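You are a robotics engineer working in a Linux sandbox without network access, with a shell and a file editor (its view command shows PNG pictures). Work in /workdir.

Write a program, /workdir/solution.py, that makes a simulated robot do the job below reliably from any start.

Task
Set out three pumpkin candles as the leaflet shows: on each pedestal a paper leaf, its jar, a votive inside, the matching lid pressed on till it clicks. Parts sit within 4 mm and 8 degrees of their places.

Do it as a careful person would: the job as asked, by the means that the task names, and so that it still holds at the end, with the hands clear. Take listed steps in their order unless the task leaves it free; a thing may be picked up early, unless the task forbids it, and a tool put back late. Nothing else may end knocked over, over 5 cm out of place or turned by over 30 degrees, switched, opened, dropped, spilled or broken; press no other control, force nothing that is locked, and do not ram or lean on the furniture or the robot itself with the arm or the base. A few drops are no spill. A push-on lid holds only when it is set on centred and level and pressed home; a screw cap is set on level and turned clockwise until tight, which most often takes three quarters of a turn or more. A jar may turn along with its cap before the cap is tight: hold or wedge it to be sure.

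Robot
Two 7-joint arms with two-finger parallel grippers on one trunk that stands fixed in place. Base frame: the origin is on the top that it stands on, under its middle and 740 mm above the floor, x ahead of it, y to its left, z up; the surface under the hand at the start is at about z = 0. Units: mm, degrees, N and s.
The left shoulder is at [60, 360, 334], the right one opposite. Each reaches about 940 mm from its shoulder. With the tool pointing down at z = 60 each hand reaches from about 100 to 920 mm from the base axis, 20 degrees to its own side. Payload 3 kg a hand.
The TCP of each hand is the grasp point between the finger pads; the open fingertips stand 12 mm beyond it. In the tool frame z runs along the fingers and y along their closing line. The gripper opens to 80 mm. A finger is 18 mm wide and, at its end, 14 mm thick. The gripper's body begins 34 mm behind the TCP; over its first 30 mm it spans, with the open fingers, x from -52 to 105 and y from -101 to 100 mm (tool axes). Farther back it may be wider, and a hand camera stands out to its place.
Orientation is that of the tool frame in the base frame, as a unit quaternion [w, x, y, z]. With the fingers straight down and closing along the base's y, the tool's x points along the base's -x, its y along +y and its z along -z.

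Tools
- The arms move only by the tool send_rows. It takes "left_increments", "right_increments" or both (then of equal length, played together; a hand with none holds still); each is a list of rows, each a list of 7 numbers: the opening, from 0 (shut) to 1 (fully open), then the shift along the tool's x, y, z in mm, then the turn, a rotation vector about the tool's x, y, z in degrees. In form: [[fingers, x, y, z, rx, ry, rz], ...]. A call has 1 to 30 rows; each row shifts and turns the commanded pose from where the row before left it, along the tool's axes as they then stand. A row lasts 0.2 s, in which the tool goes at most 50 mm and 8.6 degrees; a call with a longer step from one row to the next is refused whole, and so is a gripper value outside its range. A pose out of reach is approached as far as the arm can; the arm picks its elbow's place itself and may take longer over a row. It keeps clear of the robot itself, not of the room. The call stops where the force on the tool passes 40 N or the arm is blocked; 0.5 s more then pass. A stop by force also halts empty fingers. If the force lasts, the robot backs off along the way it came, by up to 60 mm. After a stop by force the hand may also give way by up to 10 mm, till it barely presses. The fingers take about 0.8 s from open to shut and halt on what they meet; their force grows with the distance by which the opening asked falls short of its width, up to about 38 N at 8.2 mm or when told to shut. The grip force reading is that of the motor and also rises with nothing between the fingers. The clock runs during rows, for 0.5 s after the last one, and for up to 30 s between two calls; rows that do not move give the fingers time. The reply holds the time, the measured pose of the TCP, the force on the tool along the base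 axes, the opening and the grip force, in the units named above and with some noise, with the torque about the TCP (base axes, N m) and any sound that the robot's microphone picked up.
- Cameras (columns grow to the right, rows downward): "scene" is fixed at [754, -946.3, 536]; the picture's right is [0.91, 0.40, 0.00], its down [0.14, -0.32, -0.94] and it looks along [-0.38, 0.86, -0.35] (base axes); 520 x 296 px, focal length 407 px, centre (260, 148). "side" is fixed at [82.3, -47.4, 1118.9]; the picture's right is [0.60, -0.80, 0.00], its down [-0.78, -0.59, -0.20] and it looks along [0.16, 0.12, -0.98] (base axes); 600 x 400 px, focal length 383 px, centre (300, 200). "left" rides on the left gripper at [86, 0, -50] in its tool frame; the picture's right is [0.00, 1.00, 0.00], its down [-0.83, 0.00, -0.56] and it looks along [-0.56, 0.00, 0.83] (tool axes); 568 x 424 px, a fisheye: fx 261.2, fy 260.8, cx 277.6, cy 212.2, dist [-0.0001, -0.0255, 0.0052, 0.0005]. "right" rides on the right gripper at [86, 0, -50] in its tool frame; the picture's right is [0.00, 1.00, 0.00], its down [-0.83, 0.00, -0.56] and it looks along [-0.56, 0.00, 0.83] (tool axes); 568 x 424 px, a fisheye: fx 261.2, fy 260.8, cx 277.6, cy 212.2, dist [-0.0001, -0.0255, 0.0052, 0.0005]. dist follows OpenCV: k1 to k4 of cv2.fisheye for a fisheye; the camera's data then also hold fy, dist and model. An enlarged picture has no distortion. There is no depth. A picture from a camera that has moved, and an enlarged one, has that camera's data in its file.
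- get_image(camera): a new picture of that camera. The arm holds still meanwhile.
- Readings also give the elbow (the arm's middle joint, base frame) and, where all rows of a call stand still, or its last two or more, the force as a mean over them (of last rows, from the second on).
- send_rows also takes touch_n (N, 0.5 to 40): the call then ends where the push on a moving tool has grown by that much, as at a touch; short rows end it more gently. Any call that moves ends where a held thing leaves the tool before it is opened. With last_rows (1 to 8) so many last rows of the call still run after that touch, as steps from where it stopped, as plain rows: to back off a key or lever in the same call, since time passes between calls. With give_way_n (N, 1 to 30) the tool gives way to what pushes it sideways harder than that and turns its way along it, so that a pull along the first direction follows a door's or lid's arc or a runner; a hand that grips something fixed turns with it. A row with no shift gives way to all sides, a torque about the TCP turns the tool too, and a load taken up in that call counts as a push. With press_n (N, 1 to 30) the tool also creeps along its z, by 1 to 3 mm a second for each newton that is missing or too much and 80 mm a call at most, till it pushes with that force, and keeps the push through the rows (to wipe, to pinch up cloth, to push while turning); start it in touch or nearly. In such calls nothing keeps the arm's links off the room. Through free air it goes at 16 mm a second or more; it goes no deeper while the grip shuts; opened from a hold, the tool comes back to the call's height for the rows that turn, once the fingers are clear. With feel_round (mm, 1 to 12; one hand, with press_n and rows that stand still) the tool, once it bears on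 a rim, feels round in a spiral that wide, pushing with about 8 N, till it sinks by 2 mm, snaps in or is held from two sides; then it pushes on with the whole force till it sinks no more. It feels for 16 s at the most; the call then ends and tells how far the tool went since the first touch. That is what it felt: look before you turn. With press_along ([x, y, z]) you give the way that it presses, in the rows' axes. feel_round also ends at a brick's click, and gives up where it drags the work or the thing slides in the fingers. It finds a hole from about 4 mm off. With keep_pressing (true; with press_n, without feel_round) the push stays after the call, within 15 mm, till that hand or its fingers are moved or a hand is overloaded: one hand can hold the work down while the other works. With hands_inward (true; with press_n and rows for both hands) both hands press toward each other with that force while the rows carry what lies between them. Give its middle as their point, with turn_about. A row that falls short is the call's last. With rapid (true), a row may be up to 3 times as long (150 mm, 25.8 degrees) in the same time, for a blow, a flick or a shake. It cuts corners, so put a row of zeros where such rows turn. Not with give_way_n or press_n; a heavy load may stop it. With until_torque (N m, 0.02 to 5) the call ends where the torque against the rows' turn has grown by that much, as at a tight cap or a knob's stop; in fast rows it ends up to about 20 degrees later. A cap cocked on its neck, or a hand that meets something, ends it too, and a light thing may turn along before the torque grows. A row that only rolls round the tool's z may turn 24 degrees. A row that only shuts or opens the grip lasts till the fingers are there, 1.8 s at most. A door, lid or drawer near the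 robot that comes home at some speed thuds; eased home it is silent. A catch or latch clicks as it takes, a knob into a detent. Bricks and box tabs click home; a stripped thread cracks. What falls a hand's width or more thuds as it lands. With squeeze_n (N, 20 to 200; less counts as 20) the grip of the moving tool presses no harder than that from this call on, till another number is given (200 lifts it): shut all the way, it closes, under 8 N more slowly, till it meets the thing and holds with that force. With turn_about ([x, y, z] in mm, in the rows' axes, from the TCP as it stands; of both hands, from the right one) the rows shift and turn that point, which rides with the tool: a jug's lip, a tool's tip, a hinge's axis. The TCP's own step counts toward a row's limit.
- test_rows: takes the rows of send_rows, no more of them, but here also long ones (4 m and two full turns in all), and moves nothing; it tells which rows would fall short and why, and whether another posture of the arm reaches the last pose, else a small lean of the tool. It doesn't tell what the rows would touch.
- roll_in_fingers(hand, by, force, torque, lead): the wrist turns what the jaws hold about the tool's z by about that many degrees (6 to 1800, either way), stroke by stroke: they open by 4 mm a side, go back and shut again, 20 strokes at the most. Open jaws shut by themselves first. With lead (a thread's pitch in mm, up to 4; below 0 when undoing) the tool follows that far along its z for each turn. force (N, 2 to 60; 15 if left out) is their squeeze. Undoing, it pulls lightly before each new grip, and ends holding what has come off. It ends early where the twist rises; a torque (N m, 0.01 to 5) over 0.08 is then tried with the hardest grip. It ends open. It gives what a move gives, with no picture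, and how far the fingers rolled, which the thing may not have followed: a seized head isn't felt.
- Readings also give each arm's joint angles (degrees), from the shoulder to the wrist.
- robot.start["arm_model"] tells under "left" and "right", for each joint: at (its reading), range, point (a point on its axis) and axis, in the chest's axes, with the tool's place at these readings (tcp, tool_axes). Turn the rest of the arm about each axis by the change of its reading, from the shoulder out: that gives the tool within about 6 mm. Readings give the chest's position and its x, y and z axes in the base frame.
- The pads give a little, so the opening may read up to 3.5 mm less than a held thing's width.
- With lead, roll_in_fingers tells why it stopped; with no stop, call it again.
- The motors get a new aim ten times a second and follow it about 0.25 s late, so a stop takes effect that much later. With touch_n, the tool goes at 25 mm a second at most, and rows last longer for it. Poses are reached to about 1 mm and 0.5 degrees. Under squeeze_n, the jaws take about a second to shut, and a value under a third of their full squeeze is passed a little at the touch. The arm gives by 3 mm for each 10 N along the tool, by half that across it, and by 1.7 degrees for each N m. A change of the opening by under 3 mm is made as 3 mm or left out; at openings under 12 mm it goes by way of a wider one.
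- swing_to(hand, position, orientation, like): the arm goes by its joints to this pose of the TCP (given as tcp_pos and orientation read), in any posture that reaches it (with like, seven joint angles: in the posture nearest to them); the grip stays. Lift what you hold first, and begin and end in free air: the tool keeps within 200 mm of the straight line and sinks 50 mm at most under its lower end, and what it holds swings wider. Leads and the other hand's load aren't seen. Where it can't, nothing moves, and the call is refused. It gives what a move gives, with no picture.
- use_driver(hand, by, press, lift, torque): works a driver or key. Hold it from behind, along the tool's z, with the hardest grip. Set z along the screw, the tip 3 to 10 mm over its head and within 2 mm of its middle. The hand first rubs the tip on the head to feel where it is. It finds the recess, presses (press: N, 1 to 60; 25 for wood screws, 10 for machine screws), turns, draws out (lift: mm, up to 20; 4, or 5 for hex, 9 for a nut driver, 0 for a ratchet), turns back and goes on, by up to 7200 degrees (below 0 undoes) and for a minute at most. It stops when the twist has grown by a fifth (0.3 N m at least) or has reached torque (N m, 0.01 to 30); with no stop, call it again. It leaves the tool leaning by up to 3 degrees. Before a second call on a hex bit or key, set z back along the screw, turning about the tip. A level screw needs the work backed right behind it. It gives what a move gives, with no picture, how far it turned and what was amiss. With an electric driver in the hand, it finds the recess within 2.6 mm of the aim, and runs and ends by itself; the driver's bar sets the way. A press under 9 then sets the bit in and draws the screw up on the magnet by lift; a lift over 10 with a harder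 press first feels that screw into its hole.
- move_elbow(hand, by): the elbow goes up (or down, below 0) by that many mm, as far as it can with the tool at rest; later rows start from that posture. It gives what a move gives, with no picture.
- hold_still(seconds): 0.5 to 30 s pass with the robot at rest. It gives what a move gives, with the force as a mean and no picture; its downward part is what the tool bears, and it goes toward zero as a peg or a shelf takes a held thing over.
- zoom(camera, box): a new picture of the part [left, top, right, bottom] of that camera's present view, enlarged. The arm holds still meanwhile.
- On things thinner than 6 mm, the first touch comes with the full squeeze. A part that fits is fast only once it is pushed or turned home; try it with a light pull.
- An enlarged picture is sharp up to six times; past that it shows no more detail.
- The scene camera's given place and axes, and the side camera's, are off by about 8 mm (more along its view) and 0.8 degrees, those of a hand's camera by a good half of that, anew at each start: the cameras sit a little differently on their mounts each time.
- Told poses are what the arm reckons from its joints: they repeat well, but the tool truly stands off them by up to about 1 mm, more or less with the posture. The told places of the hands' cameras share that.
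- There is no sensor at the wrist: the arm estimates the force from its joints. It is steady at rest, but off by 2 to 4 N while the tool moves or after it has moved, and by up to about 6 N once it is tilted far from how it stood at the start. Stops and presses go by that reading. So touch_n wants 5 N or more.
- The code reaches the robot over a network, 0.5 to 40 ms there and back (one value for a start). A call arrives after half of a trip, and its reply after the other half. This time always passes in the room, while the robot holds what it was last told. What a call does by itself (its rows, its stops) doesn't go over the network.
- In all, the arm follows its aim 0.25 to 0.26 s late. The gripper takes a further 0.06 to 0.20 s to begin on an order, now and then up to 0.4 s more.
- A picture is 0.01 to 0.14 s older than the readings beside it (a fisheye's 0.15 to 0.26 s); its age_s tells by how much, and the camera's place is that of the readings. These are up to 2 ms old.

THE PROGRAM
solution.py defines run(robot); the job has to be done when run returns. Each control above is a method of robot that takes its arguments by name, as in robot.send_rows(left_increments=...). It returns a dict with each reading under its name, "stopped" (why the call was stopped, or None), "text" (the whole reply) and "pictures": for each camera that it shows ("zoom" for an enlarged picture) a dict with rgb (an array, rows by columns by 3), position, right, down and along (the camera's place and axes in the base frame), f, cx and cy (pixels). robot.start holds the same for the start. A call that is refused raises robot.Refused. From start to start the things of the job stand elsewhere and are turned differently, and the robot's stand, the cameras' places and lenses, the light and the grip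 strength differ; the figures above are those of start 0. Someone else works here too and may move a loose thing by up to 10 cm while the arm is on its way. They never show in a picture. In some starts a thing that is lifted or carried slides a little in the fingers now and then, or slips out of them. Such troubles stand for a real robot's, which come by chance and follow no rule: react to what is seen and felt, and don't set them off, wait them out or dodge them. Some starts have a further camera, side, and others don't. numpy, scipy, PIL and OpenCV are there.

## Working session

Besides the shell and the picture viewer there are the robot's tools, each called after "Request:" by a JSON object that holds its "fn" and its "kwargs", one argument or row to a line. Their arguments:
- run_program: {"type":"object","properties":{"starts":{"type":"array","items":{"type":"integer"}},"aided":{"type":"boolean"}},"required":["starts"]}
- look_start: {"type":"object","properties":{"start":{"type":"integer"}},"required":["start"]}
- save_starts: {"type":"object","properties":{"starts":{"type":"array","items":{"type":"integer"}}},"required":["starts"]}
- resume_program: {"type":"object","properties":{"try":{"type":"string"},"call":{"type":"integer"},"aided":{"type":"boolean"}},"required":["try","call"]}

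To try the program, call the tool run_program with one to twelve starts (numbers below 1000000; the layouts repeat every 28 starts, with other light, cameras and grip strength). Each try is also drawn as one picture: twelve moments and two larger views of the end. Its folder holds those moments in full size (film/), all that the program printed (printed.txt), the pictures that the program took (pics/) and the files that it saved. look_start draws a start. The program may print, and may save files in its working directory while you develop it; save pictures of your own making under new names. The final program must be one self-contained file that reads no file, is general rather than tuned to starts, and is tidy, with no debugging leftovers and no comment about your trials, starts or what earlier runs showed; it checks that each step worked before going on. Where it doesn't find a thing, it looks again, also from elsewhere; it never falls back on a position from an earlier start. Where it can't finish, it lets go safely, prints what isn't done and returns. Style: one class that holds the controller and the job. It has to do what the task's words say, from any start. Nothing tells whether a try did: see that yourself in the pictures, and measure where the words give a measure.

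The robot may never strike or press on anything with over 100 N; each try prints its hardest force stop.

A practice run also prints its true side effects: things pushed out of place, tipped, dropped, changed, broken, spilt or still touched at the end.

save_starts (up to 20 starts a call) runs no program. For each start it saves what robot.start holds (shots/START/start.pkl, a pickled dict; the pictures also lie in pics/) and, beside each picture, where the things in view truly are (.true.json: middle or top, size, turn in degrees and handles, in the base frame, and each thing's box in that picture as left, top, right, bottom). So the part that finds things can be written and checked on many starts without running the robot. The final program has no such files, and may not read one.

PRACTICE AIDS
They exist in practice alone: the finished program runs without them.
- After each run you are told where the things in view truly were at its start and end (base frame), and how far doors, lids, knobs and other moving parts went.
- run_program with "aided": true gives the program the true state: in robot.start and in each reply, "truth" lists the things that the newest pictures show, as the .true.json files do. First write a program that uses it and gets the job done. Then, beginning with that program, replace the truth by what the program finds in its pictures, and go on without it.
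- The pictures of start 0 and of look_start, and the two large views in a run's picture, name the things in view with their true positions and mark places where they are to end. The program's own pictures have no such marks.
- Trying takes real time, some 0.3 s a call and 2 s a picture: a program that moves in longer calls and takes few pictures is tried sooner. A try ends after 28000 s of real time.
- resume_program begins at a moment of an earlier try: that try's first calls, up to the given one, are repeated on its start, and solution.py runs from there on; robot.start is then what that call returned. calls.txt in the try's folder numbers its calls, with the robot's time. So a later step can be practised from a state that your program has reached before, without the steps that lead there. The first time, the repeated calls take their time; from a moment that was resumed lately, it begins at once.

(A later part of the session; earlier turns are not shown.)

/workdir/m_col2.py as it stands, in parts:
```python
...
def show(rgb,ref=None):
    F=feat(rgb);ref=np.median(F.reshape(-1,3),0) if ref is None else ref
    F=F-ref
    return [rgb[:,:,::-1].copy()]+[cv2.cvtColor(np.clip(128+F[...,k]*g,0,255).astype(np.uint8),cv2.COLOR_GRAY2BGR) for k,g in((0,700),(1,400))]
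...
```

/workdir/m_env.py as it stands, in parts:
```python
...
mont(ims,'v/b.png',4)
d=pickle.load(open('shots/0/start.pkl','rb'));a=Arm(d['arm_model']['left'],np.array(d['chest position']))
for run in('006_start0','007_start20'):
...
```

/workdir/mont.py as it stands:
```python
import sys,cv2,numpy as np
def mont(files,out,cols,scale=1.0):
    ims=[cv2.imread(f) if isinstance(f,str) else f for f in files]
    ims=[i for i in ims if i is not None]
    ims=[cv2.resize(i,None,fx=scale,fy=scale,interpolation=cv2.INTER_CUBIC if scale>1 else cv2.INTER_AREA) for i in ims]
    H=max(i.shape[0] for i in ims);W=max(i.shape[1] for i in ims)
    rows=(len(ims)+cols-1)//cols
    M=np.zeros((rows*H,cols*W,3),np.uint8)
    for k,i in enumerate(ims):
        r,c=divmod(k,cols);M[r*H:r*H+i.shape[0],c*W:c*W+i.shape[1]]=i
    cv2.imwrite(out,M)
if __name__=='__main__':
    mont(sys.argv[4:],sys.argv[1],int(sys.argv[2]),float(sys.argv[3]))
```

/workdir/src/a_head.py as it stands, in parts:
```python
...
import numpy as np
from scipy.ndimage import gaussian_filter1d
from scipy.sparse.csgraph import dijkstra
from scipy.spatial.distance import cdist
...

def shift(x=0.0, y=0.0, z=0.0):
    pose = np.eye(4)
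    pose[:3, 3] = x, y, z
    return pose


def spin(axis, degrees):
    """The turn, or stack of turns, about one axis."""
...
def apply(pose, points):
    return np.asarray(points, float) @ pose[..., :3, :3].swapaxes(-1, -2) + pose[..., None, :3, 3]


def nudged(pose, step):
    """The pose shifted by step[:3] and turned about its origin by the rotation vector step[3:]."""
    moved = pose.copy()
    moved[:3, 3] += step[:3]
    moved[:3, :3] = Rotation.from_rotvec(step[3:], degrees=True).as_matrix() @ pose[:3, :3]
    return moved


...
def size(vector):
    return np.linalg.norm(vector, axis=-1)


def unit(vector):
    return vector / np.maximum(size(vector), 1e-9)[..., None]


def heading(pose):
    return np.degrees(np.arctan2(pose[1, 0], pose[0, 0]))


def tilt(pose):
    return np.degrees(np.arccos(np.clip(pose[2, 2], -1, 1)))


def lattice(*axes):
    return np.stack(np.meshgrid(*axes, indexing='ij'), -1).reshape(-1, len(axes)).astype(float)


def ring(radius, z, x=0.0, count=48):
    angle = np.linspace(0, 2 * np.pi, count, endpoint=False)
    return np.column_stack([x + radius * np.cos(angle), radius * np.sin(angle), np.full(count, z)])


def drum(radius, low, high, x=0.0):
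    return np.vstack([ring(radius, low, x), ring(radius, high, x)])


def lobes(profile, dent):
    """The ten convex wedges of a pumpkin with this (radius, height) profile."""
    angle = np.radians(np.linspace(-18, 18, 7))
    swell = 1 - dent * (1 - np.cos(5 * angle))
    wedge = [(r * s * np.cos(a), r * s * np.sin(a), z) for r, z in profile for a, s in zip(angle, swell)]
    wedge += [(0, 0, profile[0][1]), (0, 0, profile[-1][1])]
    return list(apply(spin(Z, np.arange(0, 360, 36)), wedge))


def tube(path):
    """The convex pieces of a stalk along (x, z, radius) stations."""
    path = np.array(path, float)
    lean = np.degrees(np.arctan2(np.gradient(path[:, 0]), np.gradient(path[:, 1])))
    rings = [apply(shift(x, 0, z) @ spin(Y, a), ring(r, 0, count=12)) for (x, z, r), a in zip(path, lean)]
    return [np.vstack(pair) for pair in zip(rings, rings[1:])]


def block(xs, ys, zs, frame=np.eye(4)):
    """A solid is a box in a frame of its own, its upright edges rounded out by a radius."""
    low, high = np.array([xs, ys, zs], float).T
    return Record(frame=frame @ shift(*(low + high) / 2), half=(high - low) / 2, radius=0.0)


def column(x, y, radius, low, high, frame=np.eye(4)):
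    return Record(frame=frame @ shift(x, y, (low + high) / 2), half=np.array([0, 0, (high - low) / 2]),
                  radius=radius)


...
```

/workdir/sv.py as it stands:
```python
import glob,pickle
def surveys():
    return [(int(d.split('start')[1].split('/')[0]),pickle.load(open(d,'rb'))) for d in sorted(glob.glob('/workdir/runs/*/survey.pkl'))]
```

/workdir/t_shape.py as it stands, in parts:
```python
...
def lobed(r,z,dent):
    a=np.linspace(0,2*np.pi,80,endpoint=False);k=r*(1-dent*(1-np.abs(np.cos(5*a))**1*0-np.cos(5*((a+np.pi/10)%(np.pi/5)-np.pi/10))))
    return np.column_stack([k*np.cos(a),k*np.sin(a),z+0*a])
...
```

View /workdir/v/a.png

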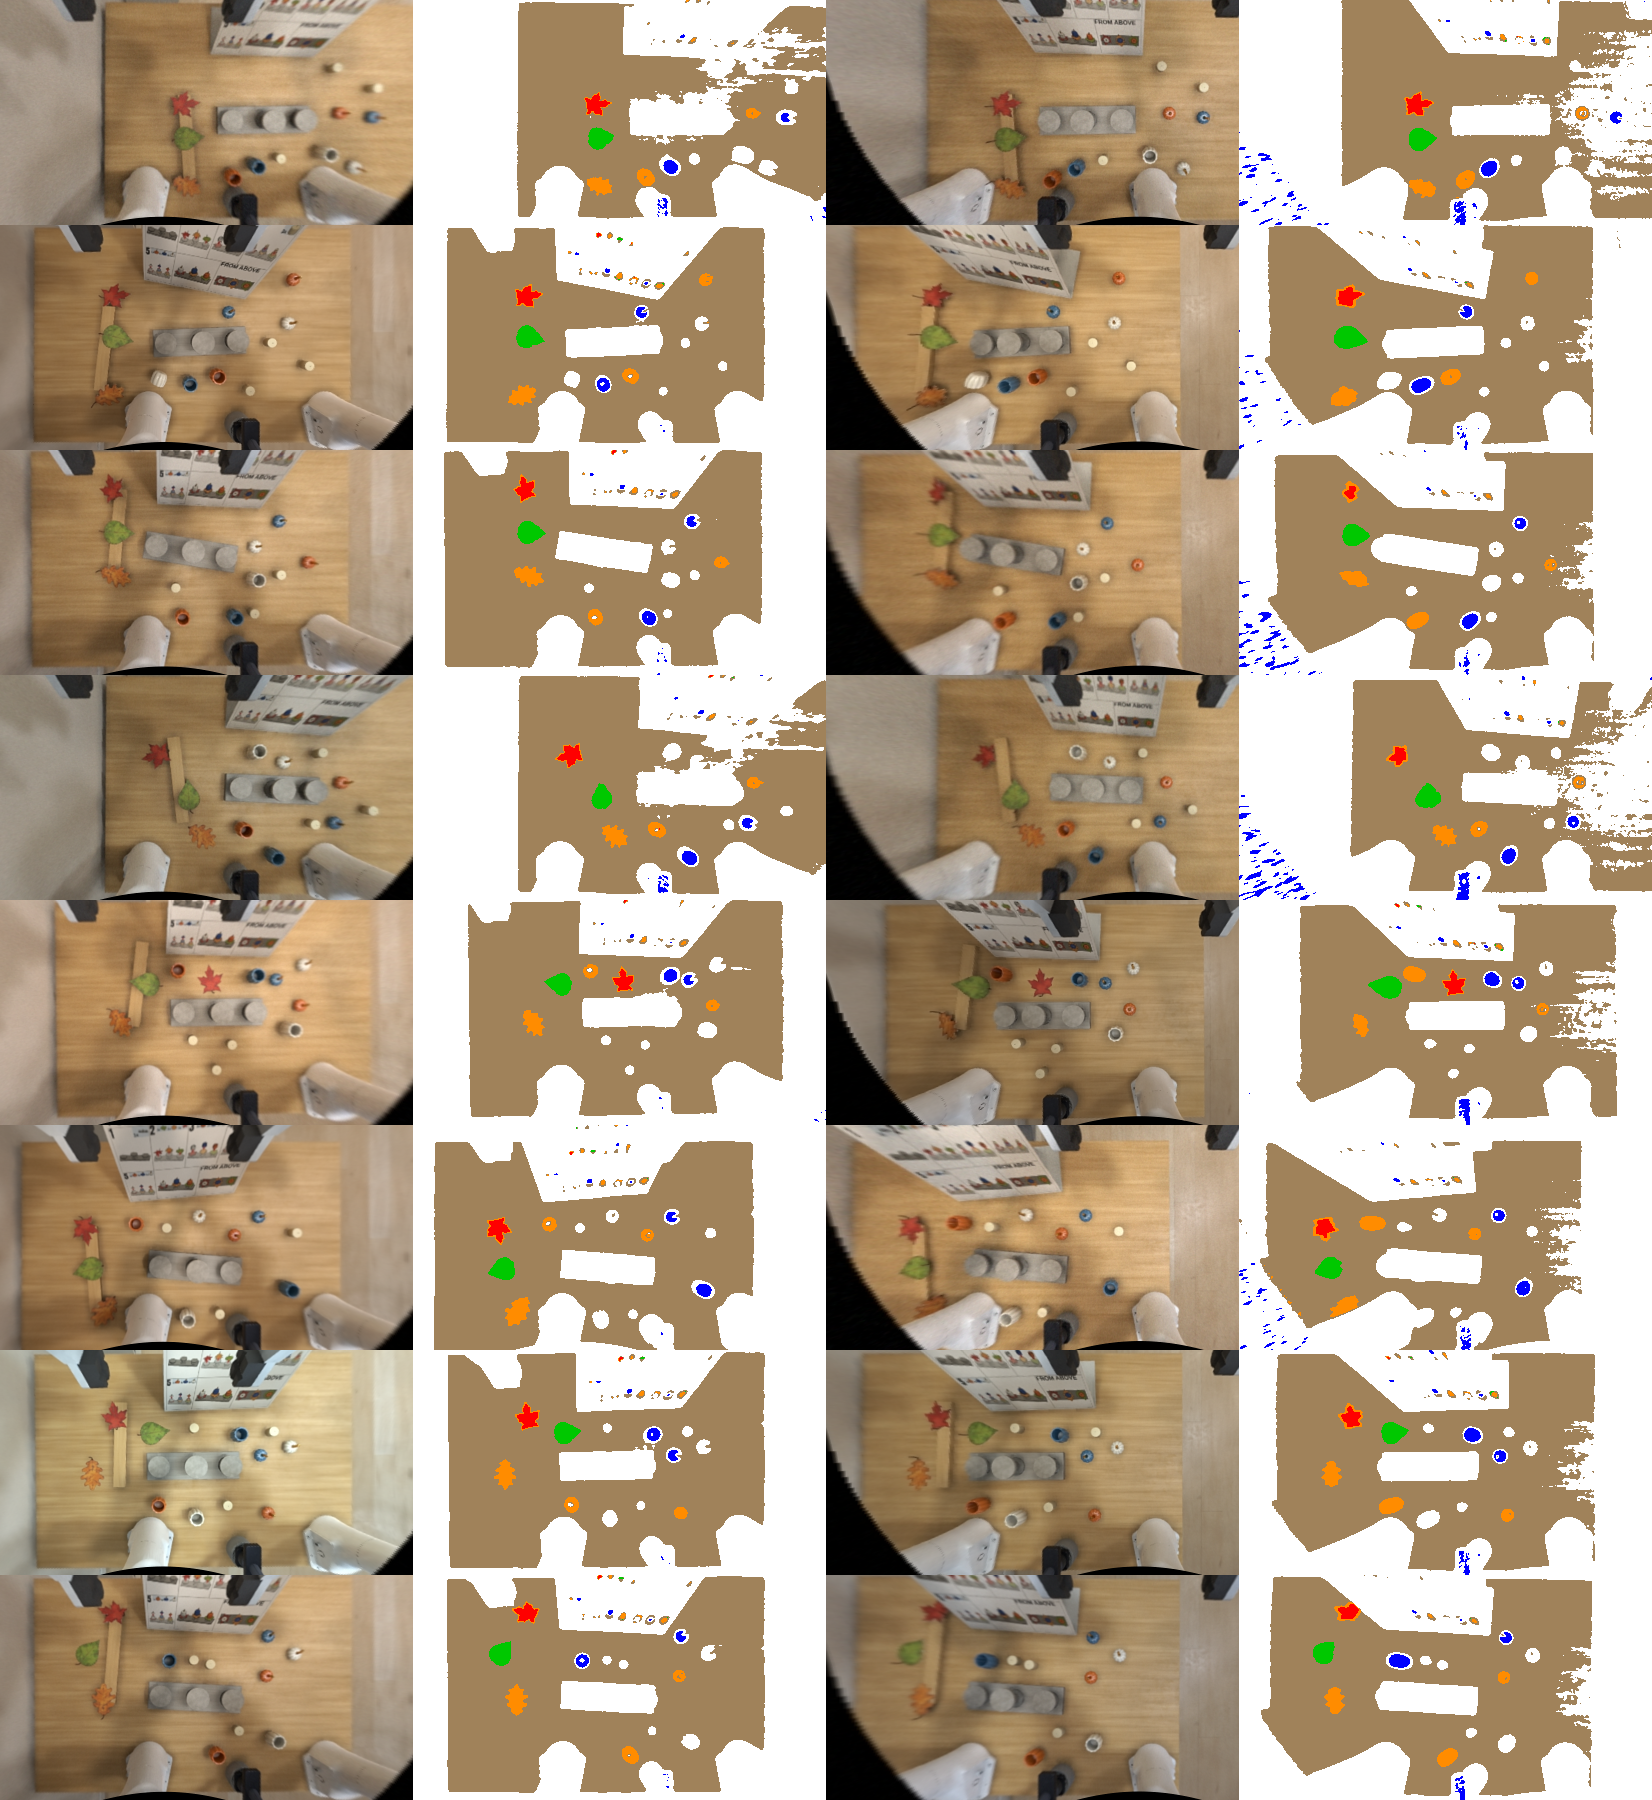

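```bash
cd /workdir && python - <<'E'
import re
s=open('src/a_head.py').read()
s=s.replace('''def shift(x=0.0, y=0.0, z=0.0):
    pose = np.eye(4)
    pose[:3, 3] = x, y, z
    return pose
''','''def shift(x=0.0, y=0.0, z=0.0):
    """The shift, or stack of shifts."""
    offset = np.stack(np.broadcast_arrays(x, y, z), -1)
    pose = np.zeros(offset.shape[:-1] + (4, 4)) + np.eye(4)
    pose[..., :3, 3] = offset
    return pose
''')
s=s.replace('''def lobes(profile, dent):
    """The ten convex wedges of a pumpkin with this (radius, height) profile."""
    angle = np.radians(np.linspace(-18, 18, 7))
    swell = 1 - dent * (1 - np.cos(5 * angle))
    wedge = [(r * s * np.cos(a), r * s * np.sin(a), z) for r, z in profile for a, s in zip(angle, swell)]
    wedge += [(0, 0, profile[0][1]), (0, 0, profile[-1][1])]
    return list(apply(spin(Z, np.arange(0, 360, 36)), wedge))
''','''def lobed(radius, z, dent):
    """A ring of ten lobes, from crease to crease; the first lobe points along x."""
    angle = np.radians(np.arange(-18, 342, 6))
    swell = radius * (1 - dent * (1 - np.abs(np.cos(5 * angle))))
    return np.column_stack([swell * np.cos(angle), swell * np.sin(angle), np.full(60, z)])


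def pumpkin(profile, dent):
    """The ten convex wedges of a pumpkin with this (radius, height) profile."""
    wedge = [lobed(radius, z, dent)[:7] for radius, z in profile] + [[(0, 0, z) for _, z in profile]]
    return list(apply(spin(Z, np.arange(0, 360, 36)), np.vstack(wedge)))
''')
s=s.replace('''from scipy.ndimage import gaussian_filter1d
''','''from numpy.linalg import inv
from scipy.ndimage import gaussian_filter1d
''')
open('src/a_head.py','w').write(s)
E
cat > src/b_vision.py <<'E'
# ---------------------------------------------------------------- vision

# Colours as (log red/green, log green/blue), less those of the table top.
PALETTE = [('wood', 0.0, 0.0), ('wood', 0.05, 0.08), ('pale', -0.11, -0.14), ('pale', -0.16, -0.28),
           ('blue', -0.42, -0.48), ('green', -0.25, 0.39), ('red', 0.62, -0.12),
           ('orange', 0.26, 0.34), ('orange', 0.48, 0.45), ('orange', 0.33, 0.08)]
CONTRAST = np.array([2.5, 2.0, 1.0], np.float32)    # what two chromas and brightness count at an edge
CHANCE = 0.35                                       # the share of a wrong outline that meets some edge
TOP = lattice(range(-60, 840, 4), range(-900, 1000, 4), [0]).reshape(225, -1, 3)    # a grid on the table


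def make_view(picture, mount=np.eye(4), table=None):
    """A picture with its camera, which sits off its told place by the mount."""
    told = shift(*picture['position'])
    axes = np.column_stack([picture['right'], picture['down'], picture['along']])
    told[:3, :3] = Rotation.from_matrix(axes).as_matrix()
    red, green, blue = cv2.split(np.log(picture['rgb'].astype(np.float32) + 8))
    return Record(told=told, pose=told @ mount, table=table, shape=red.shape,
                  f=np.array([picture['f'], picture.get('fy', picture['f'])]),
                  centre=np.array([picture['cx'], picture['cy']]) - 0.5,
                  dist=picture['dist'] if picture.get('model') == 'fisheye' else None,
                  pixels=np.dstack([red - green, green - blue, (red + green + blue) / 3]),
                  open=np.ones(red.shape, np.float32))


def project(camera, points):
    seen = (np.asarray(points, float) - camera.pose[:3, 3]) @ camera.pose[:3, :3]
    if camera.dist is None:
        return camera.centre + camera.f * seen[..., :2] / np.maximum(seen[..., 2:], 1)
    angle = np.arctan2(size(seen[..., :2]), seen[..., 2])[..., None]
    bent = angle * np.polyval([*camera.dist[::-1], 1], np.minimum(angle, 1.3) ** 2)
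    return camera.centre + camera.f * unit(seen[..., :2]) * bent


def sample(camera, image, points):
    """What the image holds where a 2-d array of points shows; zero outside it."""
    return cv2.remap(image, project(camera, points).astype(np.float32), None, cv2.INTER_LINEAR)


def blurred(image, pixels):
    return cv2.GaussianBlur(image.astype(np.float32), (0, 0), pixels)


def grown(mask, pixels):
    return cv2.dilate(mask, cv2.getStructuringElement(cv2.MORPH_ELLIPSE, (2 * pixels + 1,) * 2))


def aimed(view, target, radius, scale):
    """A virtual camera at the view's place that looks at a target with scale mm to the pixel."""
    ray = target - view.pose[:3, 3]
    down = unit(np.cross(ray, view.pose[:3, 0]))
    pose = view.pose.copy()
    pose[:3, :3] = np.column_stack([np.cross(down, unit(ray)), down, unit(ray)])
    half = int(radius / scale)
    return Record(pose=pose, f=size(ray) / scale, centre=half, dist=None, shape=(2 * half + 1,) * 2,
                  depth=size(ray), scale=scale)


def screen(camera):
    """The points, at its target's depth, that the pixels of a virtual camera show."""
    rows, columns = camera.shape
    flat = (lattice(range(rows), range(columns))[:, ::-1] - camera.centre) / camera.f
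    return apply(camera.pose, np.column_stack([flat, np.ones(len(flat))]) * camera.depth).reshape(rows, columns, 3)


def polygon(camera, piece, pose):
    """The corners of a piece's outline as (x, y, z, column, row), clockwise in the picture.
    A flat piece is taken as it is listed, any other as convex."""
    points = apply(pose, piece)
    pixels = np.clip(project(camera, points), -2e4, 2e4).astype(np.float32)
    order = cv2.convexHull(pixels, returnPoints=False)[:, 0] if np.ptp(piece[:, 2]) else np.arange(len(piece))
    if cv2.contourArea(pixels[order], oriented=True) < 0:
        order = order[::-1]
    return np.hstack([points, pixels])[order]


def filled(camera, polygons):
    mask = np.zeros(camera.shape, np.uint8)
    for corner_list in polygons:
        cv2.fillPoly(mask, [np.round(corner_list[:, 3:] * 16).astype(np.int32)], 1, shift=4)
    return mask


def hide(view, pieces, pose, degrees):
    """Marks what these pieces cover, and a margin of so many degrees, as not to be used."""
    mask = filled(view, [polygon(view, piece, pose) for piece in pieces])
    view.open[grown(mask, int(np.radians(degrees) * view.f[0]) + 1) > 0] = 0


def contour(camera, kind, pose, gap):
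    """Points along the visible edges of a thing, about gap pixels apart, with outward normals."""
    from_above = (camera.pose[:3, 3] - pose[:3, 3]) @ pose[:3, 2] > kind.middle[2]
    cover, found = np.zeros(camera.shape, np.uint8), []
    for layer in kind.layers if from_above else kind.layers[::-1]:
        outlines = [polygon(camera, piece, pose) for piece in layer]
        starts = np.vstack(outlines)
        sides = np.vstack([np.roll(outline, -1, 0) for outline in outlines]) - starts
        ends = np.cumsum(size(sides[:, 3:]))
        along = np.arange(gap / 2, ends[-1], gap)
        side = np.searchsorted(ends, along)
        spots = starts[side] + sides[side] * (1 - (ends[side] - along) / size(sides[side, 3:]))[:, None]
        normals = unit(sides[side, 3:])[:, ::-1] * [1, -1]
        mask = filled(camera, outlines)
        u, v = np.clip(np.round(spots[:, 3:] + 1.7 * normals), 0, camera.shape[0] - 1).astype(int).T
        free = (mask[v, u] == 0) & (grown(cover, 2)[v, u] == 0)
        stress = kind.stress if layer is kind.layers[0] else 1
        marks = np.tile([gap * camera.scale * stress, layer is kind.layers[-1]], (len(spots), 1))
        found.append(np.hstack([spots, normals, marks])[free])
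        cover |= mask
    found = np.vstack(found)
    return Record(points=found[:, :3], pixels=found[:, 3:5], normals=found[:, 5:7],
                  lengths=found[:, 7], outer=found[:, 8], cover=cover)


def table_colour(view):
    """The chroma of the table top, from a view over it."""
    chroma = sample(view, blurred(view.pixels, 1), TOP[40:165, 140:350])[..., :2].reshape(-1, 2)
    warm = np.median(chroma[chroma.sum(1) >= np.median(chroma.sum(1))], 0)
    return np.median(chroma[size(chroma - warm) < 0.1], 0)


def colour_map(view, colour):
    """How much each pixel of a view has the colour, from 0 to 1.  The wood's own colour is
    followed across the picture, as the light's sheen pales it."""
    chroma = cv2.resize(view.pixels[..., :2], None, fx=0.5, fy=0.5, interpolation=cv2.INTER_AREA) - view.table
    coarse, sheen, width = chroma[::4, ::4], 0, view.f[0] / 60
    for _ in range(5):
        wood = size(coarse - sheen) < 0.07
        sheen = blurred(coarse * wood[..., None], width) / (blurred(wood, width)[..., None] + 0.02)
    plain = chroma - cv2.resize(sheen, chroma.shape[1::-1])
    misses = [size((plain if name == 'wood' else chroma) - tone) for name, *tone in PALETTE]
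    wanted = np.array([name == colour for name, *_ in PALETTE], np.float32)
    return cv2.resize(wanted[np.argmin(misses, 0)], view.shape[::-1])


def blobs(view, colour, slope):
    """Where patches of a colour and of a part's size lie on the table, the clearest first.
    slope limits how far aside from the camera they may be, for its height."""
    grid = TOP + [0, 0, 20]
    patch = sample(view, colour_map(view, colour) * view.open, grid)
    peak = blurred(patch, 4 if colour != 'pale' else 3) - blurred(patch, 12)
    near = size(grid[..., :2] - view.pose[:2, 3]) < slope * view.pose[2, 3]
    found = (peak >= grown(peak, 9)) & (peak > 0.13) & near
    return grid[found][np.argsort(-peak[found])]


def locate(views, kind, poses):
    """Of many poses, that at which a large pale thing covers most pale and is most fringed by wood."""
    score = np.zeros(len(poses))
    for view in views:
        pale = blurred((colour_map(view, 'pale') - 0.5) * view.open, 2)
        for first in range(0, len(poses), 20000):
            batch = slice(first, first + 20000)
            score[batch] += sample(view, pale, apply(poses[batch], kind.inside)).mean(1)
            score[batch] -= sample(view, pale, apply(poses[batch], kind.fringe)).mean(1)
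    return poses[score.argmax()]


def match(view, hue, kind, guesses, slack):
    """Slides each guessed pose level across the picture by up to slack mm, to where its edges
    and its colour agree best.  Returns the poses, the best first."""
    middle = apply(guesses, [kind.middle])[:, 0].mean(0)
    camera = aimed(view, middle, kind.reach * 1.4 + slack, kind.grain)
    stamp = aimed(view, middle, kind.reach * 1.4, kind.grain)
    points = screen(camera)
    blur = max(0.6, 0.5 * size(project(view, points[camera.centre, camera.centre + 1]) - project(view, middle)))
    usable = sample(view, view.open, points) > 0.99
    tint = ((sample(view, blurred(hue, blur), points) - 0.4) * usable).astype(np.float32)
    pixels = sample(view, blurred(view.pixels, blur), points) * CONTRAST
    across, down = (cv2.Sobel(pixels, -1, *order, scale=1 / 8) for order in ((1, 0), (0, 1)))
    inner = grown((~usable).astype(np.uint8), 2) == 0
    edges = []
    for angle in np.arange(8) * np.pi / 8:
        strength = size(across * np.cos(angle) + down * np.sin(angle))
        squarely = (strength ** 2 / ((across ** 2 + down ** 2).sum(-1) + 1e-9)) ** 4
        edges.append(blurred(inner * (squarely * strength / (strength + 0.04) - 0.15), 0.8))
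    span = camera.shape[0] - stamp.shape[0] + 1
    scores, poses = [], []
    for guess in guesses:
        line = contour(stamp, kind, guess, 3)
        stencil = (2.0 * line.cover - grown(line.cover, 4)) * kind.trust * kind.grain ** 2 * 4 / kind.reach
        score = cv2.matchTemplate(tint, stencil.astype(np.float32), cv2.TM_CCORR)
        sectors = np.round(np.arctan2(line.normals[:, 1], line.normals[:, 0]) * 8 / np.pi).astype(int) % 8
        spots = np.clip(np.round(line.pixels), 0, stamp.shape[0] - 1).astype(int)
        for (u, v), sector, length in zip(spots, sectors, line.lengths):
            score += length * edges[sector][v:v + span, u:u + span]
        row, col = np.unravel_index(score.argmax(), score.shape)
        ray = points[row + stamp.centre, col + stamp.centre] - view.pose[:3, 3]
        slide = view.pose[:3, 3] + ray * (middle[2] - view.pose[2, 3]) / ray[2] - middle
        scores.append(score[row, col])
        poses.append(shift(*slide) @ guess)
    return np.array(poses)[np.argsort(scores)[::-1]]


def edge_offsets(view, hue, kind, pose, reach):
    """Searches the picture for the edges of a thing, up to reach mm to either side of where the
    pose puts them."""
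    camera = aimed(view, apply(pose, [kind.middle])[0], kind.reach * 1.8, kind.reach / 100)
    line = contour(camera, kind, pose, 4)
    rays = unit(line.points - view.pose[:3, 3])
    tangents = unit(np.cross(rays, line.normals @ camera.pose[:3, :2].T))
    normals = np.cross(tangents, rays)
    pixel = 1 / np.median(size(project(view, line.points + normals) - project(view, line.points)))
    blur = max(1.1 * pixel, reach / 12)
    steps = np.linspace(-1, 1, 61) * (reach + 2 * blur)
    spacing = steps[1] - steps[0]
    across = line.points[:, None] + steps[:, None] * normals[:, None]
    profile = sum(sample(view, view.pixels, across + side * blur * tangents[:, None]) for side in (-1.5, 0, 1.5)) / 3
    slope = size(gaussian_filter1d(profile * CONTRAST, blur / spacing, axis=1, order=1)) * blur / spacing
    fade = -gaussian_filter1d(sample(view, hue, across), 7, axis=1, order=1, mode='nearest') * 7 / 0.4
    usable = sample(view, view.open, across) > 0.99
    usable = gaussian_filter1d(usable.astype(float), blur / spacing, axis=1) > 0.995
    peaks = (slope >= np.roll(slope, 1, 1)) & (slope >= np.roll(slope, -1, 1)) & usable & (np.abs(steps) <= reach)
    merit = peaks * np.sqrt(slope) * np.exp(-0.5 * (steps / reach) ** 2)
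    merit *= 1 + 2 * kind.trust * line.outer[:, None] * np.clip(fade, 0, 1)
    rows, best = np.arange(len(merit)), np.clip(merit.argmax(1), 1, len(steps) - 2)
    before, top, after = (slope[rows, best + k] for k in (-1, 0, 1))
    between = np.clip(0.5 * (before - after) / np.minimum(before - 2 * top + after, -1e-9), -1, 1)
    return Record(points=line.points, normals=normals, offsets=steps[best] + spacing * between, pixel=pixel,
                  lengths=line.lengths * usable[:, len(steps) // 2], whole=line.lengths.sum(),
                  sure=np.minimum(top / 0.03, 1) ** 2 * (merit.max(1) > 0))


def fit(views, hues, kind, pose, spread, reaches, frame=np.eye(4), mount_spread=(0,) * 6):
    """Fits a thing's pose, and the camera's mount if that is given room, to the edges in the views.
    spread tells how far the pose may stray along and about the axes of frame.  Also tells which
    share of the edges was shown, the quality (the share of those that agree) and the evidence
    (the length of edge that agrees beyond chance)."""
    room = np.maximum(np.concatenate([spread, mount_spread]), 1e-4)
    axes, strayed, mount = frame[:3, :3], np.zeros(12), inv(views[0].told) @ views[0].pose
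    for reach in reaches:
        found, slopes = [], []
        for view, hue in zip(views, hues):
            if any(mount_spread):
                view = Record(**{**vars(view), 'pose': view.told @ mount})
            edges = edge_offsets(view, hue, kind, pose, reach)
            lever = np.radians(np.cross(edges.points - pose[:3, 3], edges.normals))
            swing = np.radians(np.cross(edges.points - view.pose[:3, 3], edges.normals))
            eye = view.pose[:3, :3]
            slopes.append(np.hstack([edges.normals @ axes, lever @ axes, -edges.normals @ eye, -swing @ eye]))
            found.append(np.column_stack([edges.offsets, edges.lengths, edges.lengths / edges.whole, edges.sure,
                                          np.full(len(lever), 0.25 + edges.pixel)]))
        slope = np.vstack(slopes)
        offsets, lengths, weights, sure, noise = np.vstack(found).T
        step = np.zeros(12)
        for share in (0.6, 0.4, 0.25, 0.2):
            scale = np.maximum(share * reach, noise)
            pull = 40 * weights * sure / (scale ** 2 * (1 + ((offsets - slope @ step) / scale) ** 2) ** 2)
            step = np.linalg.solve(slope.T * pull @ slope + np.diag(room ** -2),
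                                   slope.T @ (pull * offsets) - strayed / room ** 2)
        strayed += step
        pose = nudged(pose, np.concatenate([axes @ step[:3], axes @ step[3:6]]))
        mount = mount @ nudged(np.eye(4), step[6:])
    agree = sure * np.exp(-((offsets - slope @ step) / noise) ** 2)
    return Record(kind=kind, pose=pose, mount=mount, shown=weights.sum() / len(views),
                  quality=agree @ weights / (weights.sum() + 1e-3), evidence=(agree - CHANCE) @ lengths)


def recognise(view, kind, colour, guesses, slack):
    """The best fit of a thing that lies within slack mm of one of the guessed poses."""
    hue = colour_map(view, colour)
    fits = [fit([view], [hue], kind, pose, kind.spread, kind.reaches)
            for pose in match(view, hue, kind, guesses, slack)[:4]]
    return max(fits, key=lambda found: found.evidence)


E
cat > src/c_things.py <<'E'
# ---------------------------------------------------------------- the things
#
# A kind of thing has, in its own frame (z up, the origin under its middle):
#   layers    pieces whose outlines show in a picture, the topmost first
#   stress    what the first layer's edges count, and trust: what its colour counts
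#   middle, reach, grain    a ball about it, and the size of the detail that tells it
#   spread, reaches         how far a fit may take it, and how far each round looks for edges
#   solids    what the arm must keep off, and balls: the same while it is carried
#   rests     the ways it may lie on the table, about its middle
#   turns     the turns about z that leave it the same
#   hold      the ways to grip it

DOWN = spin(Y, 180)    # the tool with its fingers down and closing along y


def hold(x, tip, width, squeeze, leans, askew=0.0):
    """Grips with the fingertips tip mm above the thing's foot, from all sides and at these leans,
    which raise the camera when above zero.  askew is the cost of closing along x instead of y."""
    lean, yaw = lattice(leans, range(0, 360, 18)).T
    angle = np.radians(lean)
    grips = shift(x, 0, tip + 12 * np.cos(angle) + 9 * np.abs(np.sin(angle))) @ spin(Z, yaw) @ spin(Y, lean) @ DOWN
    cost = (lean / 30) ** 2 + 0.3 * (lean < 0) + askew * np.sin(np.radians(yaw)) ** 2
    return Record(grips=grips, lean=lean, yaw=yaw, cost=cost, width=width, squeeze=squeeze,
                  opening=min(80, width + 28))


def all_round(pose, step, span=360):
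    return spin(Z, np.arange(0, span, step)) @ pose


def leaf(half_outline):
    half = np.reshape(half_outline, (-1, 2))
    outline = np.vstack([half, half[-2:0:-1] * [1, -1]]).astype(np.float32)
    blade = np.column_stack([outline, np.full(len(outline), 0.5)])
    root = half[-1, 0]
    stalk = tube([(root + x, z, 2) for x, z in ((0, 2), (-4, 4), (-6.5, 9), (-8, 17), (-8.6, 26))])
    return Record(name='leaf', layers=[stalk, [blade]], stress=2.0, trust=2.0, middle=(0, 0, 0), reach=75, grain=2.5,
                  spread=(20, 20, 6, 10, 10, 20), reaches=(12, 10, 8, 6, 4, 3, 2, 1.5),
                  solids=[block((-55, 65), (-48, 48), (-1, 2)), column(root - 6, 0, 8, 0, 29)],
                  balls=lattice((-50, -25, 0, 25, 50), (-35, 0, 35), [0], [16]),
                  rests=all_round(shift(z=8), 12), turns=all_round(np.eye(4), 360),
                  hold=hold(root - 8.2, 10, 3.5, 20, (0, 15, -15, 30, 45), askew=4.0))


LEANS = (0, 15, -15, 30, -28, 45, -45, 60, 90)
MAPLE = leaf([61.3, 0, 35.4, 11.1, 34.7, 19.4, 6.4, 12.6, 16.7, 27.9, 11.6, 34.2, 16.8, 54.2, -7.3, 40.4, -16.4, 43,
              -27.5, 23.6, -34.9, 31.1, -56.5, 37.4, -48, 19.1, -49.5, 0])
OAK = leaf([68.3, 0, 67.6, 4.4, 64, 9.6, 60.6, 11, 51, 12.3, 46.3, 15.9, 46.4, 18.8, 51.2, 27.5, 50.9, 30.8, 46, 34.2,
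            41.6, 34.2, 38, 32.3, 31.1, 25.6, 27.1, 25.3, 22.4, 29.3, 22.1, 32.2, 24, 43, 22.5, 46.6, 19.8, 47.9,
            14.5, 47.9, 9.5, 45.8, 6.3, 41.1, 3.5, 32.8, 0, 28.9, -5.9, 28.2, -7.8, 30.5, -9.3, 41.3, -11.6, 42.9,
            -14.6, 43, -20, 40.8, -23.2, 37.9, -27, 25.3, -29.3, 20.9, -32.6, 18.4, -34.4, 19.3, -36.7, 24.2,
            -41.5, 27, -46.4, 24.8, -49.3, 20.7, -52, 12.1, -58.7, 4.2, -59.3, 0])
BIRCH = leaf([67, 0, 66, 2, 61, 3.5, 51.5, 10.5, 41, 16.8, 31.5, 25.5, 19, 35.2, 4.6, 43.6, -3, 45.6, -11.5, 47.5,
              -21, 46.6, -28.4, 44.9, -35.3, 41.6, -42.4, 35.5, -49.3, 25.6, -53, 17.5, -54.6, 10, -54.3, 0])
JAR = Record(name='jar', stress=1.0, trust=0.5, middle=(0, 0, 24), reach=36, grain=1.0,
             layers=[[ring(20.6, 47.4)], [lobed(27, 47.4, 0.09)],
                     pumpkin([(21.2, 0.3), (23.7, 3), (27, 8), (29.1, 16), (29.7, 26), (29.3, 36), (27.5, 43),
                              (27, 47.4)], 0.09)],
             spread=(10, 10, 1, 0.5, 0.5, 20), reaches=(4, 3, 2, 1.5),
             solids=[column(0, 0, 32, 0, 48)], balls=np.array([(0, 0, 24, 35.0)]),
             rests=np.vstack([all_round(np.eye(4), 9, 36),
                              all_round(shift(-24, 0, 27) @ spin(Y, 87) @ spin(Z, 18), 10)]),
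             turns=all_round(np.eye(4), 36), hold=hold(0, 20, 57.5, 20, LEANS))
VOTIVE = Record(name='votive', stress=2.5, trust=0.5, middle=(0, 0, 15), reach=24, grain=0.8,
                layers=[[drum(1, 30, 38)], [np.vstack([ring(17.3, 30), ring(18.25, 29)])],
                        [np.vstack([drum(18.25, 1, 29), ring(17.3, 0)])]],
                spread=(10, 10, 1, 0.5, 0.5, 20), reaches=(4, 3, 2, 1.5),
                solids=[column(0, 0, 21, 0, 38)], balls=np.array([(0, 0, 18, 21.0)]),
                rests=np.vstack([all_round(np.eye(4), 360), all_round(shift(-15, 0, 18.3) @ spin(Y, 90), 10)]),
                turns=all_round(np.eye(4), 18), hold=hold(0, 19.5, 36, 20, LEANS))
LID = Record(name='lid', stress=2.5, trust=0.5, middle=(0, 0, 20), reach=32, grain=0.9,
             layers=[tube([(0, 22, 6.3), (0, 31.5, 4.85), (2.1, 40.7, 4.9), (5.9, 45.6, 4.8)]),
                     pumpkin([(25.7, 7.1), (26.4, 8.5), (25.5, 13.8), (23.7, 16.7), (19.9, 20), (13.6, 22.2)], 0.07)
                     + [drum(19, 0, 7)]],
             spread=(10, 10, 1, 0.5, 0.5, 20), reaches=(4, 3, 2, 1.5),
             solids=[column(0, 0, 29, 0, 22), column(2, 0, 11, 22, 51)], balls=np.array([(0, 0, 18, 29.0)]),
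             rests=all_round(np.eye(4), 12), turns=all_round(np.eye(4), 360),
             hold=hold(0, 24.5, 8.6, 200, LEANS, askew=4.0))

# The leaflet's plan, by pedestal: its place along the riser and its height, the leaf with its
# colour, its turn and how far its middle lies beyond the pedestal's, and the jar's colour.
PLAN = [Record(x=-135, top=40, leaf=MAPLE, leaf_colour='red', turn=-105, beyond=3.0, colour='pale'),
        Record(x=135, top=56, leaf=BIRCH, leaf_colour='green', turn=-70, beyond=3.7, colour='orange'),
        Record(x=0, top=75, leaf=OAK, leaf_colour='orange', turn=-80, beyond=1.7, colour='blue')]

# The two large things are found by points that lie inside them and in a fringe about them.
RISER = Record(name='riser', stress=1.0, trust=0.5, middle=(0, 0, 30), reach=200, grain=3.0,
               layers=[[drum(42, p.top - 8, p.top, p.x) for p in PLAN], [lattice((-185, 185), (-55, 55), (0, 18))]],
               solids=[block((-188, 188), (-58, 58), (0, 19))] + [column(p.x, 0, 44, 0, p.top) for p in PLAN],
               inside=lattice(np.linspace(-165, 165, 7), (-38, 0, 38), [20]),
               fringe=np.vstack([lattice(np.linspace(-165, 165, 7), (-78, 78), [10]),
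                                 lattice((-212, 212), (-35, -12, 12, 35), [10])]))
SHEET = shift(y=-96.5) @ spin(X, -33)
LEAFLET = Record(name='leaflet', stress=1.0, trust=2.0, middle=(0, -10, 130), reach=260,
                 layers=[[apply(SHEET, lattice((-210, 210), [0], (0, 313)))]],
                 solids=[block((-222, 222), (-10, 170), (-10, 326), SHEET)],
                 inside=apply(SHEET, lattice(np.linspace(-190, 190, 7), [0], (18, 70, 130))),
                 fringe=np.vstack([lattice(np.linspace(-190, 190, 7), [-118], [0]),
                                   apply(SHEET, lattice((-235, 235), [0], (15, 50, 90)))]))


E
cat > t_vis.py <<'E'
import time,sys
exec(''.join(open(f'src/{n}.py').read() for n in('a_head','b_vision','c_things')))
from sv import *
from mont import mont
np.set_printoptions(suppress=True,precision=1,linewidth=200)
def draw(pic,v,kind,pose):
    im=pic['rgb'][:,:,::-1].copy();cam=aimed(v,apply(pose,[kind.middle])[0],kind.reach*1.4,kind.reach/110)
    for u in project(v,contour(cam,kind,pose,5).points):cv2.circle(im,(int(u[0]*16),int(u[1]*16)),14,(0,255,0),-1,shift=4)
    return im
def crop(im,v,p,w=110):
    u=np.clip(project(v,p).astype(int),w,568-w);return cv2.resize(im[u[1]-w:u[1]+w,u[0]-w:u[0]+w],(240,240))
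if __name__=='__main__':
  ims=[];bad=[];E={}
  for s,d in surveys():
    ref={h:table_colour(make_view(d[h])) for h in('left','right')};mount={}
    for h,t,p,z in d['zooms']:
        n=t['name'];c=np.array(t['centre'])
        if 'riser' not in n:continue
        v=make_view(z,table=ref[h]);hue=colour_map(v,'pale');T=shift(c[0],c[1],0)@spin(Z,t['yaw'])
        r=fit([v],[hue],RISER,T,[.3,.3,0,0,0,.3],(14,10,6,4,3,2),mount_spread=[4,4,2,.4,.4,.4]);mount[h]=r.mount
    for h,t,p,z in d['zooms']:
        n=t['name'];c=np.array(t['centre'])
        if 'riser' in n:continue
        col={'white':'pale','votive':'pale'}.get(n.split()[0],n.split()[0])
        true={'jar':JAR,'lid':LID,'candle':VOTIVE}.get(n.split()[-1]) or {'red':MAPLE,'orange':OAK,'green':BIRCH}[col]
        v=make_view(z,mount[h],ref[h]);t0=time.time()
        res=[recognise(v,kind,col,shift(p[0],p[1],0)@kind.rests,22) for kind in {'pale':[JAR,LID,VOTIVE],'orange':[OAK,JAR,LID],'blue':[JAR,LID],'red':[MAPLE],'green':[BIRCH]}[col]]
        r=[x for x in res if x.kind is true][0];other=max([x.evidence for x in res if x.kind is not true],default=0)
        mid=apply(r.pose,[[0,0,t['size'][2]/2]])[0];e=mid-c;per={'jar':36,'votive':1e-3}.get(true.name,360);ey=(heading(r.pose)-t['yaw']+per/2)%per-per/2
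        E.setdefault((true.name,col),[]).append([*e,ey,tilt(r.pose)-t['tilt'],r.quality*100,r.evidence,other,r.evidence-other,(time.time()-t0)*10])
        if size(e[:2])>5 or abs(ey)>8 or abs(tilt(r.pose)-t['tilt'])>6 or r.evidence-other<10:
            print('   BAD',len(bad),s,n,e,round(ey),round(tilt(r.pose)),t['tilt'],round(r.quality,2),round(r.evidence),round(other));bad.append(crop(draw(z,v,true,r.pose),v,c,200 if true.name=='leaf' else 110))
  for k,e in E.items():e=np.array(e);print(k,'\n  med',np.median(e,0),'\n  min',e.min(0),'\n  max',e.max(0))
  if bad:mont(bad[:42],'v/a.png',7)
E
time python t_vis.py
```

```text
   BAD 0 10 blue pumpkin jar [-4.1  3.7  0.2] -1 0 0 0.66 133 79
   BAD 1 10 votive candle [ 1.7 -4.9  0.2] 0 0 0 0.85 110 -16
   BAD 2 10 orange jar lid [-0.4 -2.6  0.1] 35 0 0 0.78 150 8
   BAD 3 19 white pumpkin jar [ 4.5 -3.4 -0.1] 0 0 0 0.79 190 22
   BAD 4 19 blue jar lid [ 5.7 -3.3 -0.3] 1 0 0 0.58 79 11
   BAD 5 19 orange jar lid [-1.9  0.3 -0.2] 35 0 0 0.71 115 10
   BAD 6 4 green birch paper leaf [ 2.3  5.4 -7.2] 0 6 11 0.77 181 0
   BAD 7 28 white pumpkin jar [ 5.   0.8 -0.4] -1 0 0 0.69 148 29
   BAD 8 28 votive candle [ 5.6  3.  -0.2] 0 0 0 0.71 79 -4
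   BAD 9 28 green birch paper leaf [3.8 0.9 4.2] 1 7 0 0.62 117 0
   BAD 10 28 orange pumpkin jar [ 0.9 -2.5 -0.3] -3 0 0 0.45 44 42
   BAD 11 28 blue jar lid [-4.2 -4.  -0.2] 7 0 0 0.5 51 0
   BAD 12 31 green birch paper leaf [-0.7  5.3 -9.2] 0 1 0 0.76 171 0
   BAD 13 31 white jar lid [ 0.6 -2.4  0.2] -37 0 0 0.67 104 38
   BAD 14 31 orange jar lid [ 1.6 -4.3 -0.2] -36 0 0 0.8 133 -16
   BAD 15 35 white pumpkin jar [-2.4 -4.7 -0.4] -1 0 0 0.72 161 35
   BAD 16 35 white jar lid [-2.4 -2.3 -0.2] -38 0 0 0.65 96 11
   BAD 17 35 orange jar lid [-2.8  1.4 -0.2] 107 0 0 0.56 70 4
   BAD 18 37 blue pumpkin jar [ 4.9  0.5 -0.3] 1 0 0 0.41 25 35
   BAD 19 37 blue jar lid [ 1.1 -1.8 -0.1] 12 0 0 0.53 57 -38
   BAD 20 37 orange jar lid [ 4.4 -3.4 -0.2] -3 0 0 0.6 85 -17
   BAD 21 39 white jar lid [-0.2  1.8 -0. ] 144 0 0 0.76 132 2
   BAD 22 40 green birch paper leaf [  1.2   5.7 -10.6] 0 1 0 0.79 187 0
   BAD 23 40 white jar lid [ 2.  -0.3 -0.3] -180 0 0 0.67 102 1
   BAD 24 40 blue jar lid [-1.1  2.3 -0.1] -154 0 0 0.53 61 -3
   BAD 25 45 green birch paper leaf [ 0.5  6.5 -7.7] -1 0 0 0.81 193 0
   BAD 26 48 white jar lid [-1.6 -5.2  0.2] -1 0 0 0.73 117 3
   BAD 27 51 white pumpkin jar [4.3 3.6 0.5] -2 0 0 0.57 93 17
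   BAD 28 51 green birch paper leaf [-5.  -3.5 -9.9] 0 6 9 0.62 112 0
   BAD 29 54 white jar lid [-0.3 -3.8  0.2] -145 0 0 0.72 122 -8
('leaf', 'red') 
  med [  1.1   1.7  -3.5   0.1   0.4  86.2 283.    0.  283.    2.2] 
  min [ -1.3  -1.5  -8.   -0.7  -1.2  82.6 250.3   0.  250.3   1.9] 
  max [  2.7   4.1   0.9   0.7   1.3  89.1 301.4   0.  301.4   2.5]
('jar', 'pale') 
  med [  0.5   0.1   0.1  -0.9   0.2  72.  160.6  28.3 132.1   6.2] 
  min [-2.5 -4.7 -0.8 -1.6  0.  56.5 92.6 12.3 75.7  5.8] 
  max [  5.    4.3   0.5   2.2   1.   79.4 189.6  54.2 167.3   7. ]
('votive', 'pale') 
  med [  0.3  -0.3  -0.1   0.    0.2  82.4 101.1 -12.3 108.2   6. ] 
  min [ -4.   -4.9  -0.4  -0.    0.   58.3  45.5 -38.9  55.6   5.4] 
  max [  5.6   3.    0.3   0.    0.4  94.2 117.2  40.1 140.8   7. ]
('leaf', 'orange') 
  med [ -0.9   1.1  -2.    0.1   0.2  86.9 282.   40.5 237.1   6.4] 
  min [ -3.7  -1.7  -5.7  -0.8  -0.7  78.6 233.4  14.9 193.    5.9] 
  max [  1.8   4.6   3.6   0.9   0.7  89.8 296.2  63.1 274.8   7.1]
('jar', 'blue') 
  med [  0.4   0.5  -0.2  -1.    0.1  69.6 149.9  50.7 103.5   4.5] 
  min [-4.1 -2.9 -0.4 -1.6  0.  40.6 25.1  2.6 -9.6  4.1] 
  max [  4.9   3.7   0.2   1.3   0.3  80.1 190.6  84.2 146.8   5.1]
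('leaf', 'green') 
  med [ -0.7   2.8  -7.7   0.2   0.9  72.1 153.3   0.  153.3   1.8] 
  min [ -5.   -3.5 -11.7  -0.6  -5.4  61.6 111.8   0.  111.8   1.7] 
  max [  3.8   6.5   6.1   1.2   6.8  81.1 192.6   0.  192.6   2.2]
('jar', 'orange') 
  med [ -0.    0.4  -0.2  -0.6   0.1  69.3 152.1  49.8  99.9   6.5] 
  min [-1.5 -2.5 -0.4 -3.4  0.  44.9 43.6 30.4  2.   6.1] 
  max [  1.7   2.9   0.    1.3   0.2  78.2 188.9 108.9 136.1   7.7]
('lid', 'pale') 
  med [ -0.3  -1.6   0.1  -1.2   0.2  72.5 121.7  10.3 110.2   6.1] 
  min [  -2.5   -5.2   -0.3 -179.9    0.    63.4   94.8   -8.4   65.8    5.6] 
  max [  2.5   1.8   0.2 143.6   0.3  80.2 147.9  37.7 131.9   6.9]
('lid', 'blue') 
  med [ 0.  -2.3 -0.2 -0.6  0.1 60.  81.6 -7.6 95.5  4.3] 
  min [  -4.2   -4.7   -0.3 -154.2    0.    50.3   51.2  -38.4   51.6    4. ] 
  max [  5.7   2.3   0.   11.6   0.2  80.5 153.2  20.5 144.1   4.9]
('lid', 'orange') 
  med [ -0.7  -2.   -0.2  -1.1   0.1  73.3 121.2  -5.9 131.    6.7] 
  min [ -2.8  -4.6  -0.4 -36.3   0.   55.9  70.  -44.7  65.9   5.9] 
  max [  4.4   1.4   0.1 107.    0.2  84.2 165.8  11.6 164.7   7.4]
real	1m39.433s
user	1m38.258s
sys	0m1.256s
```

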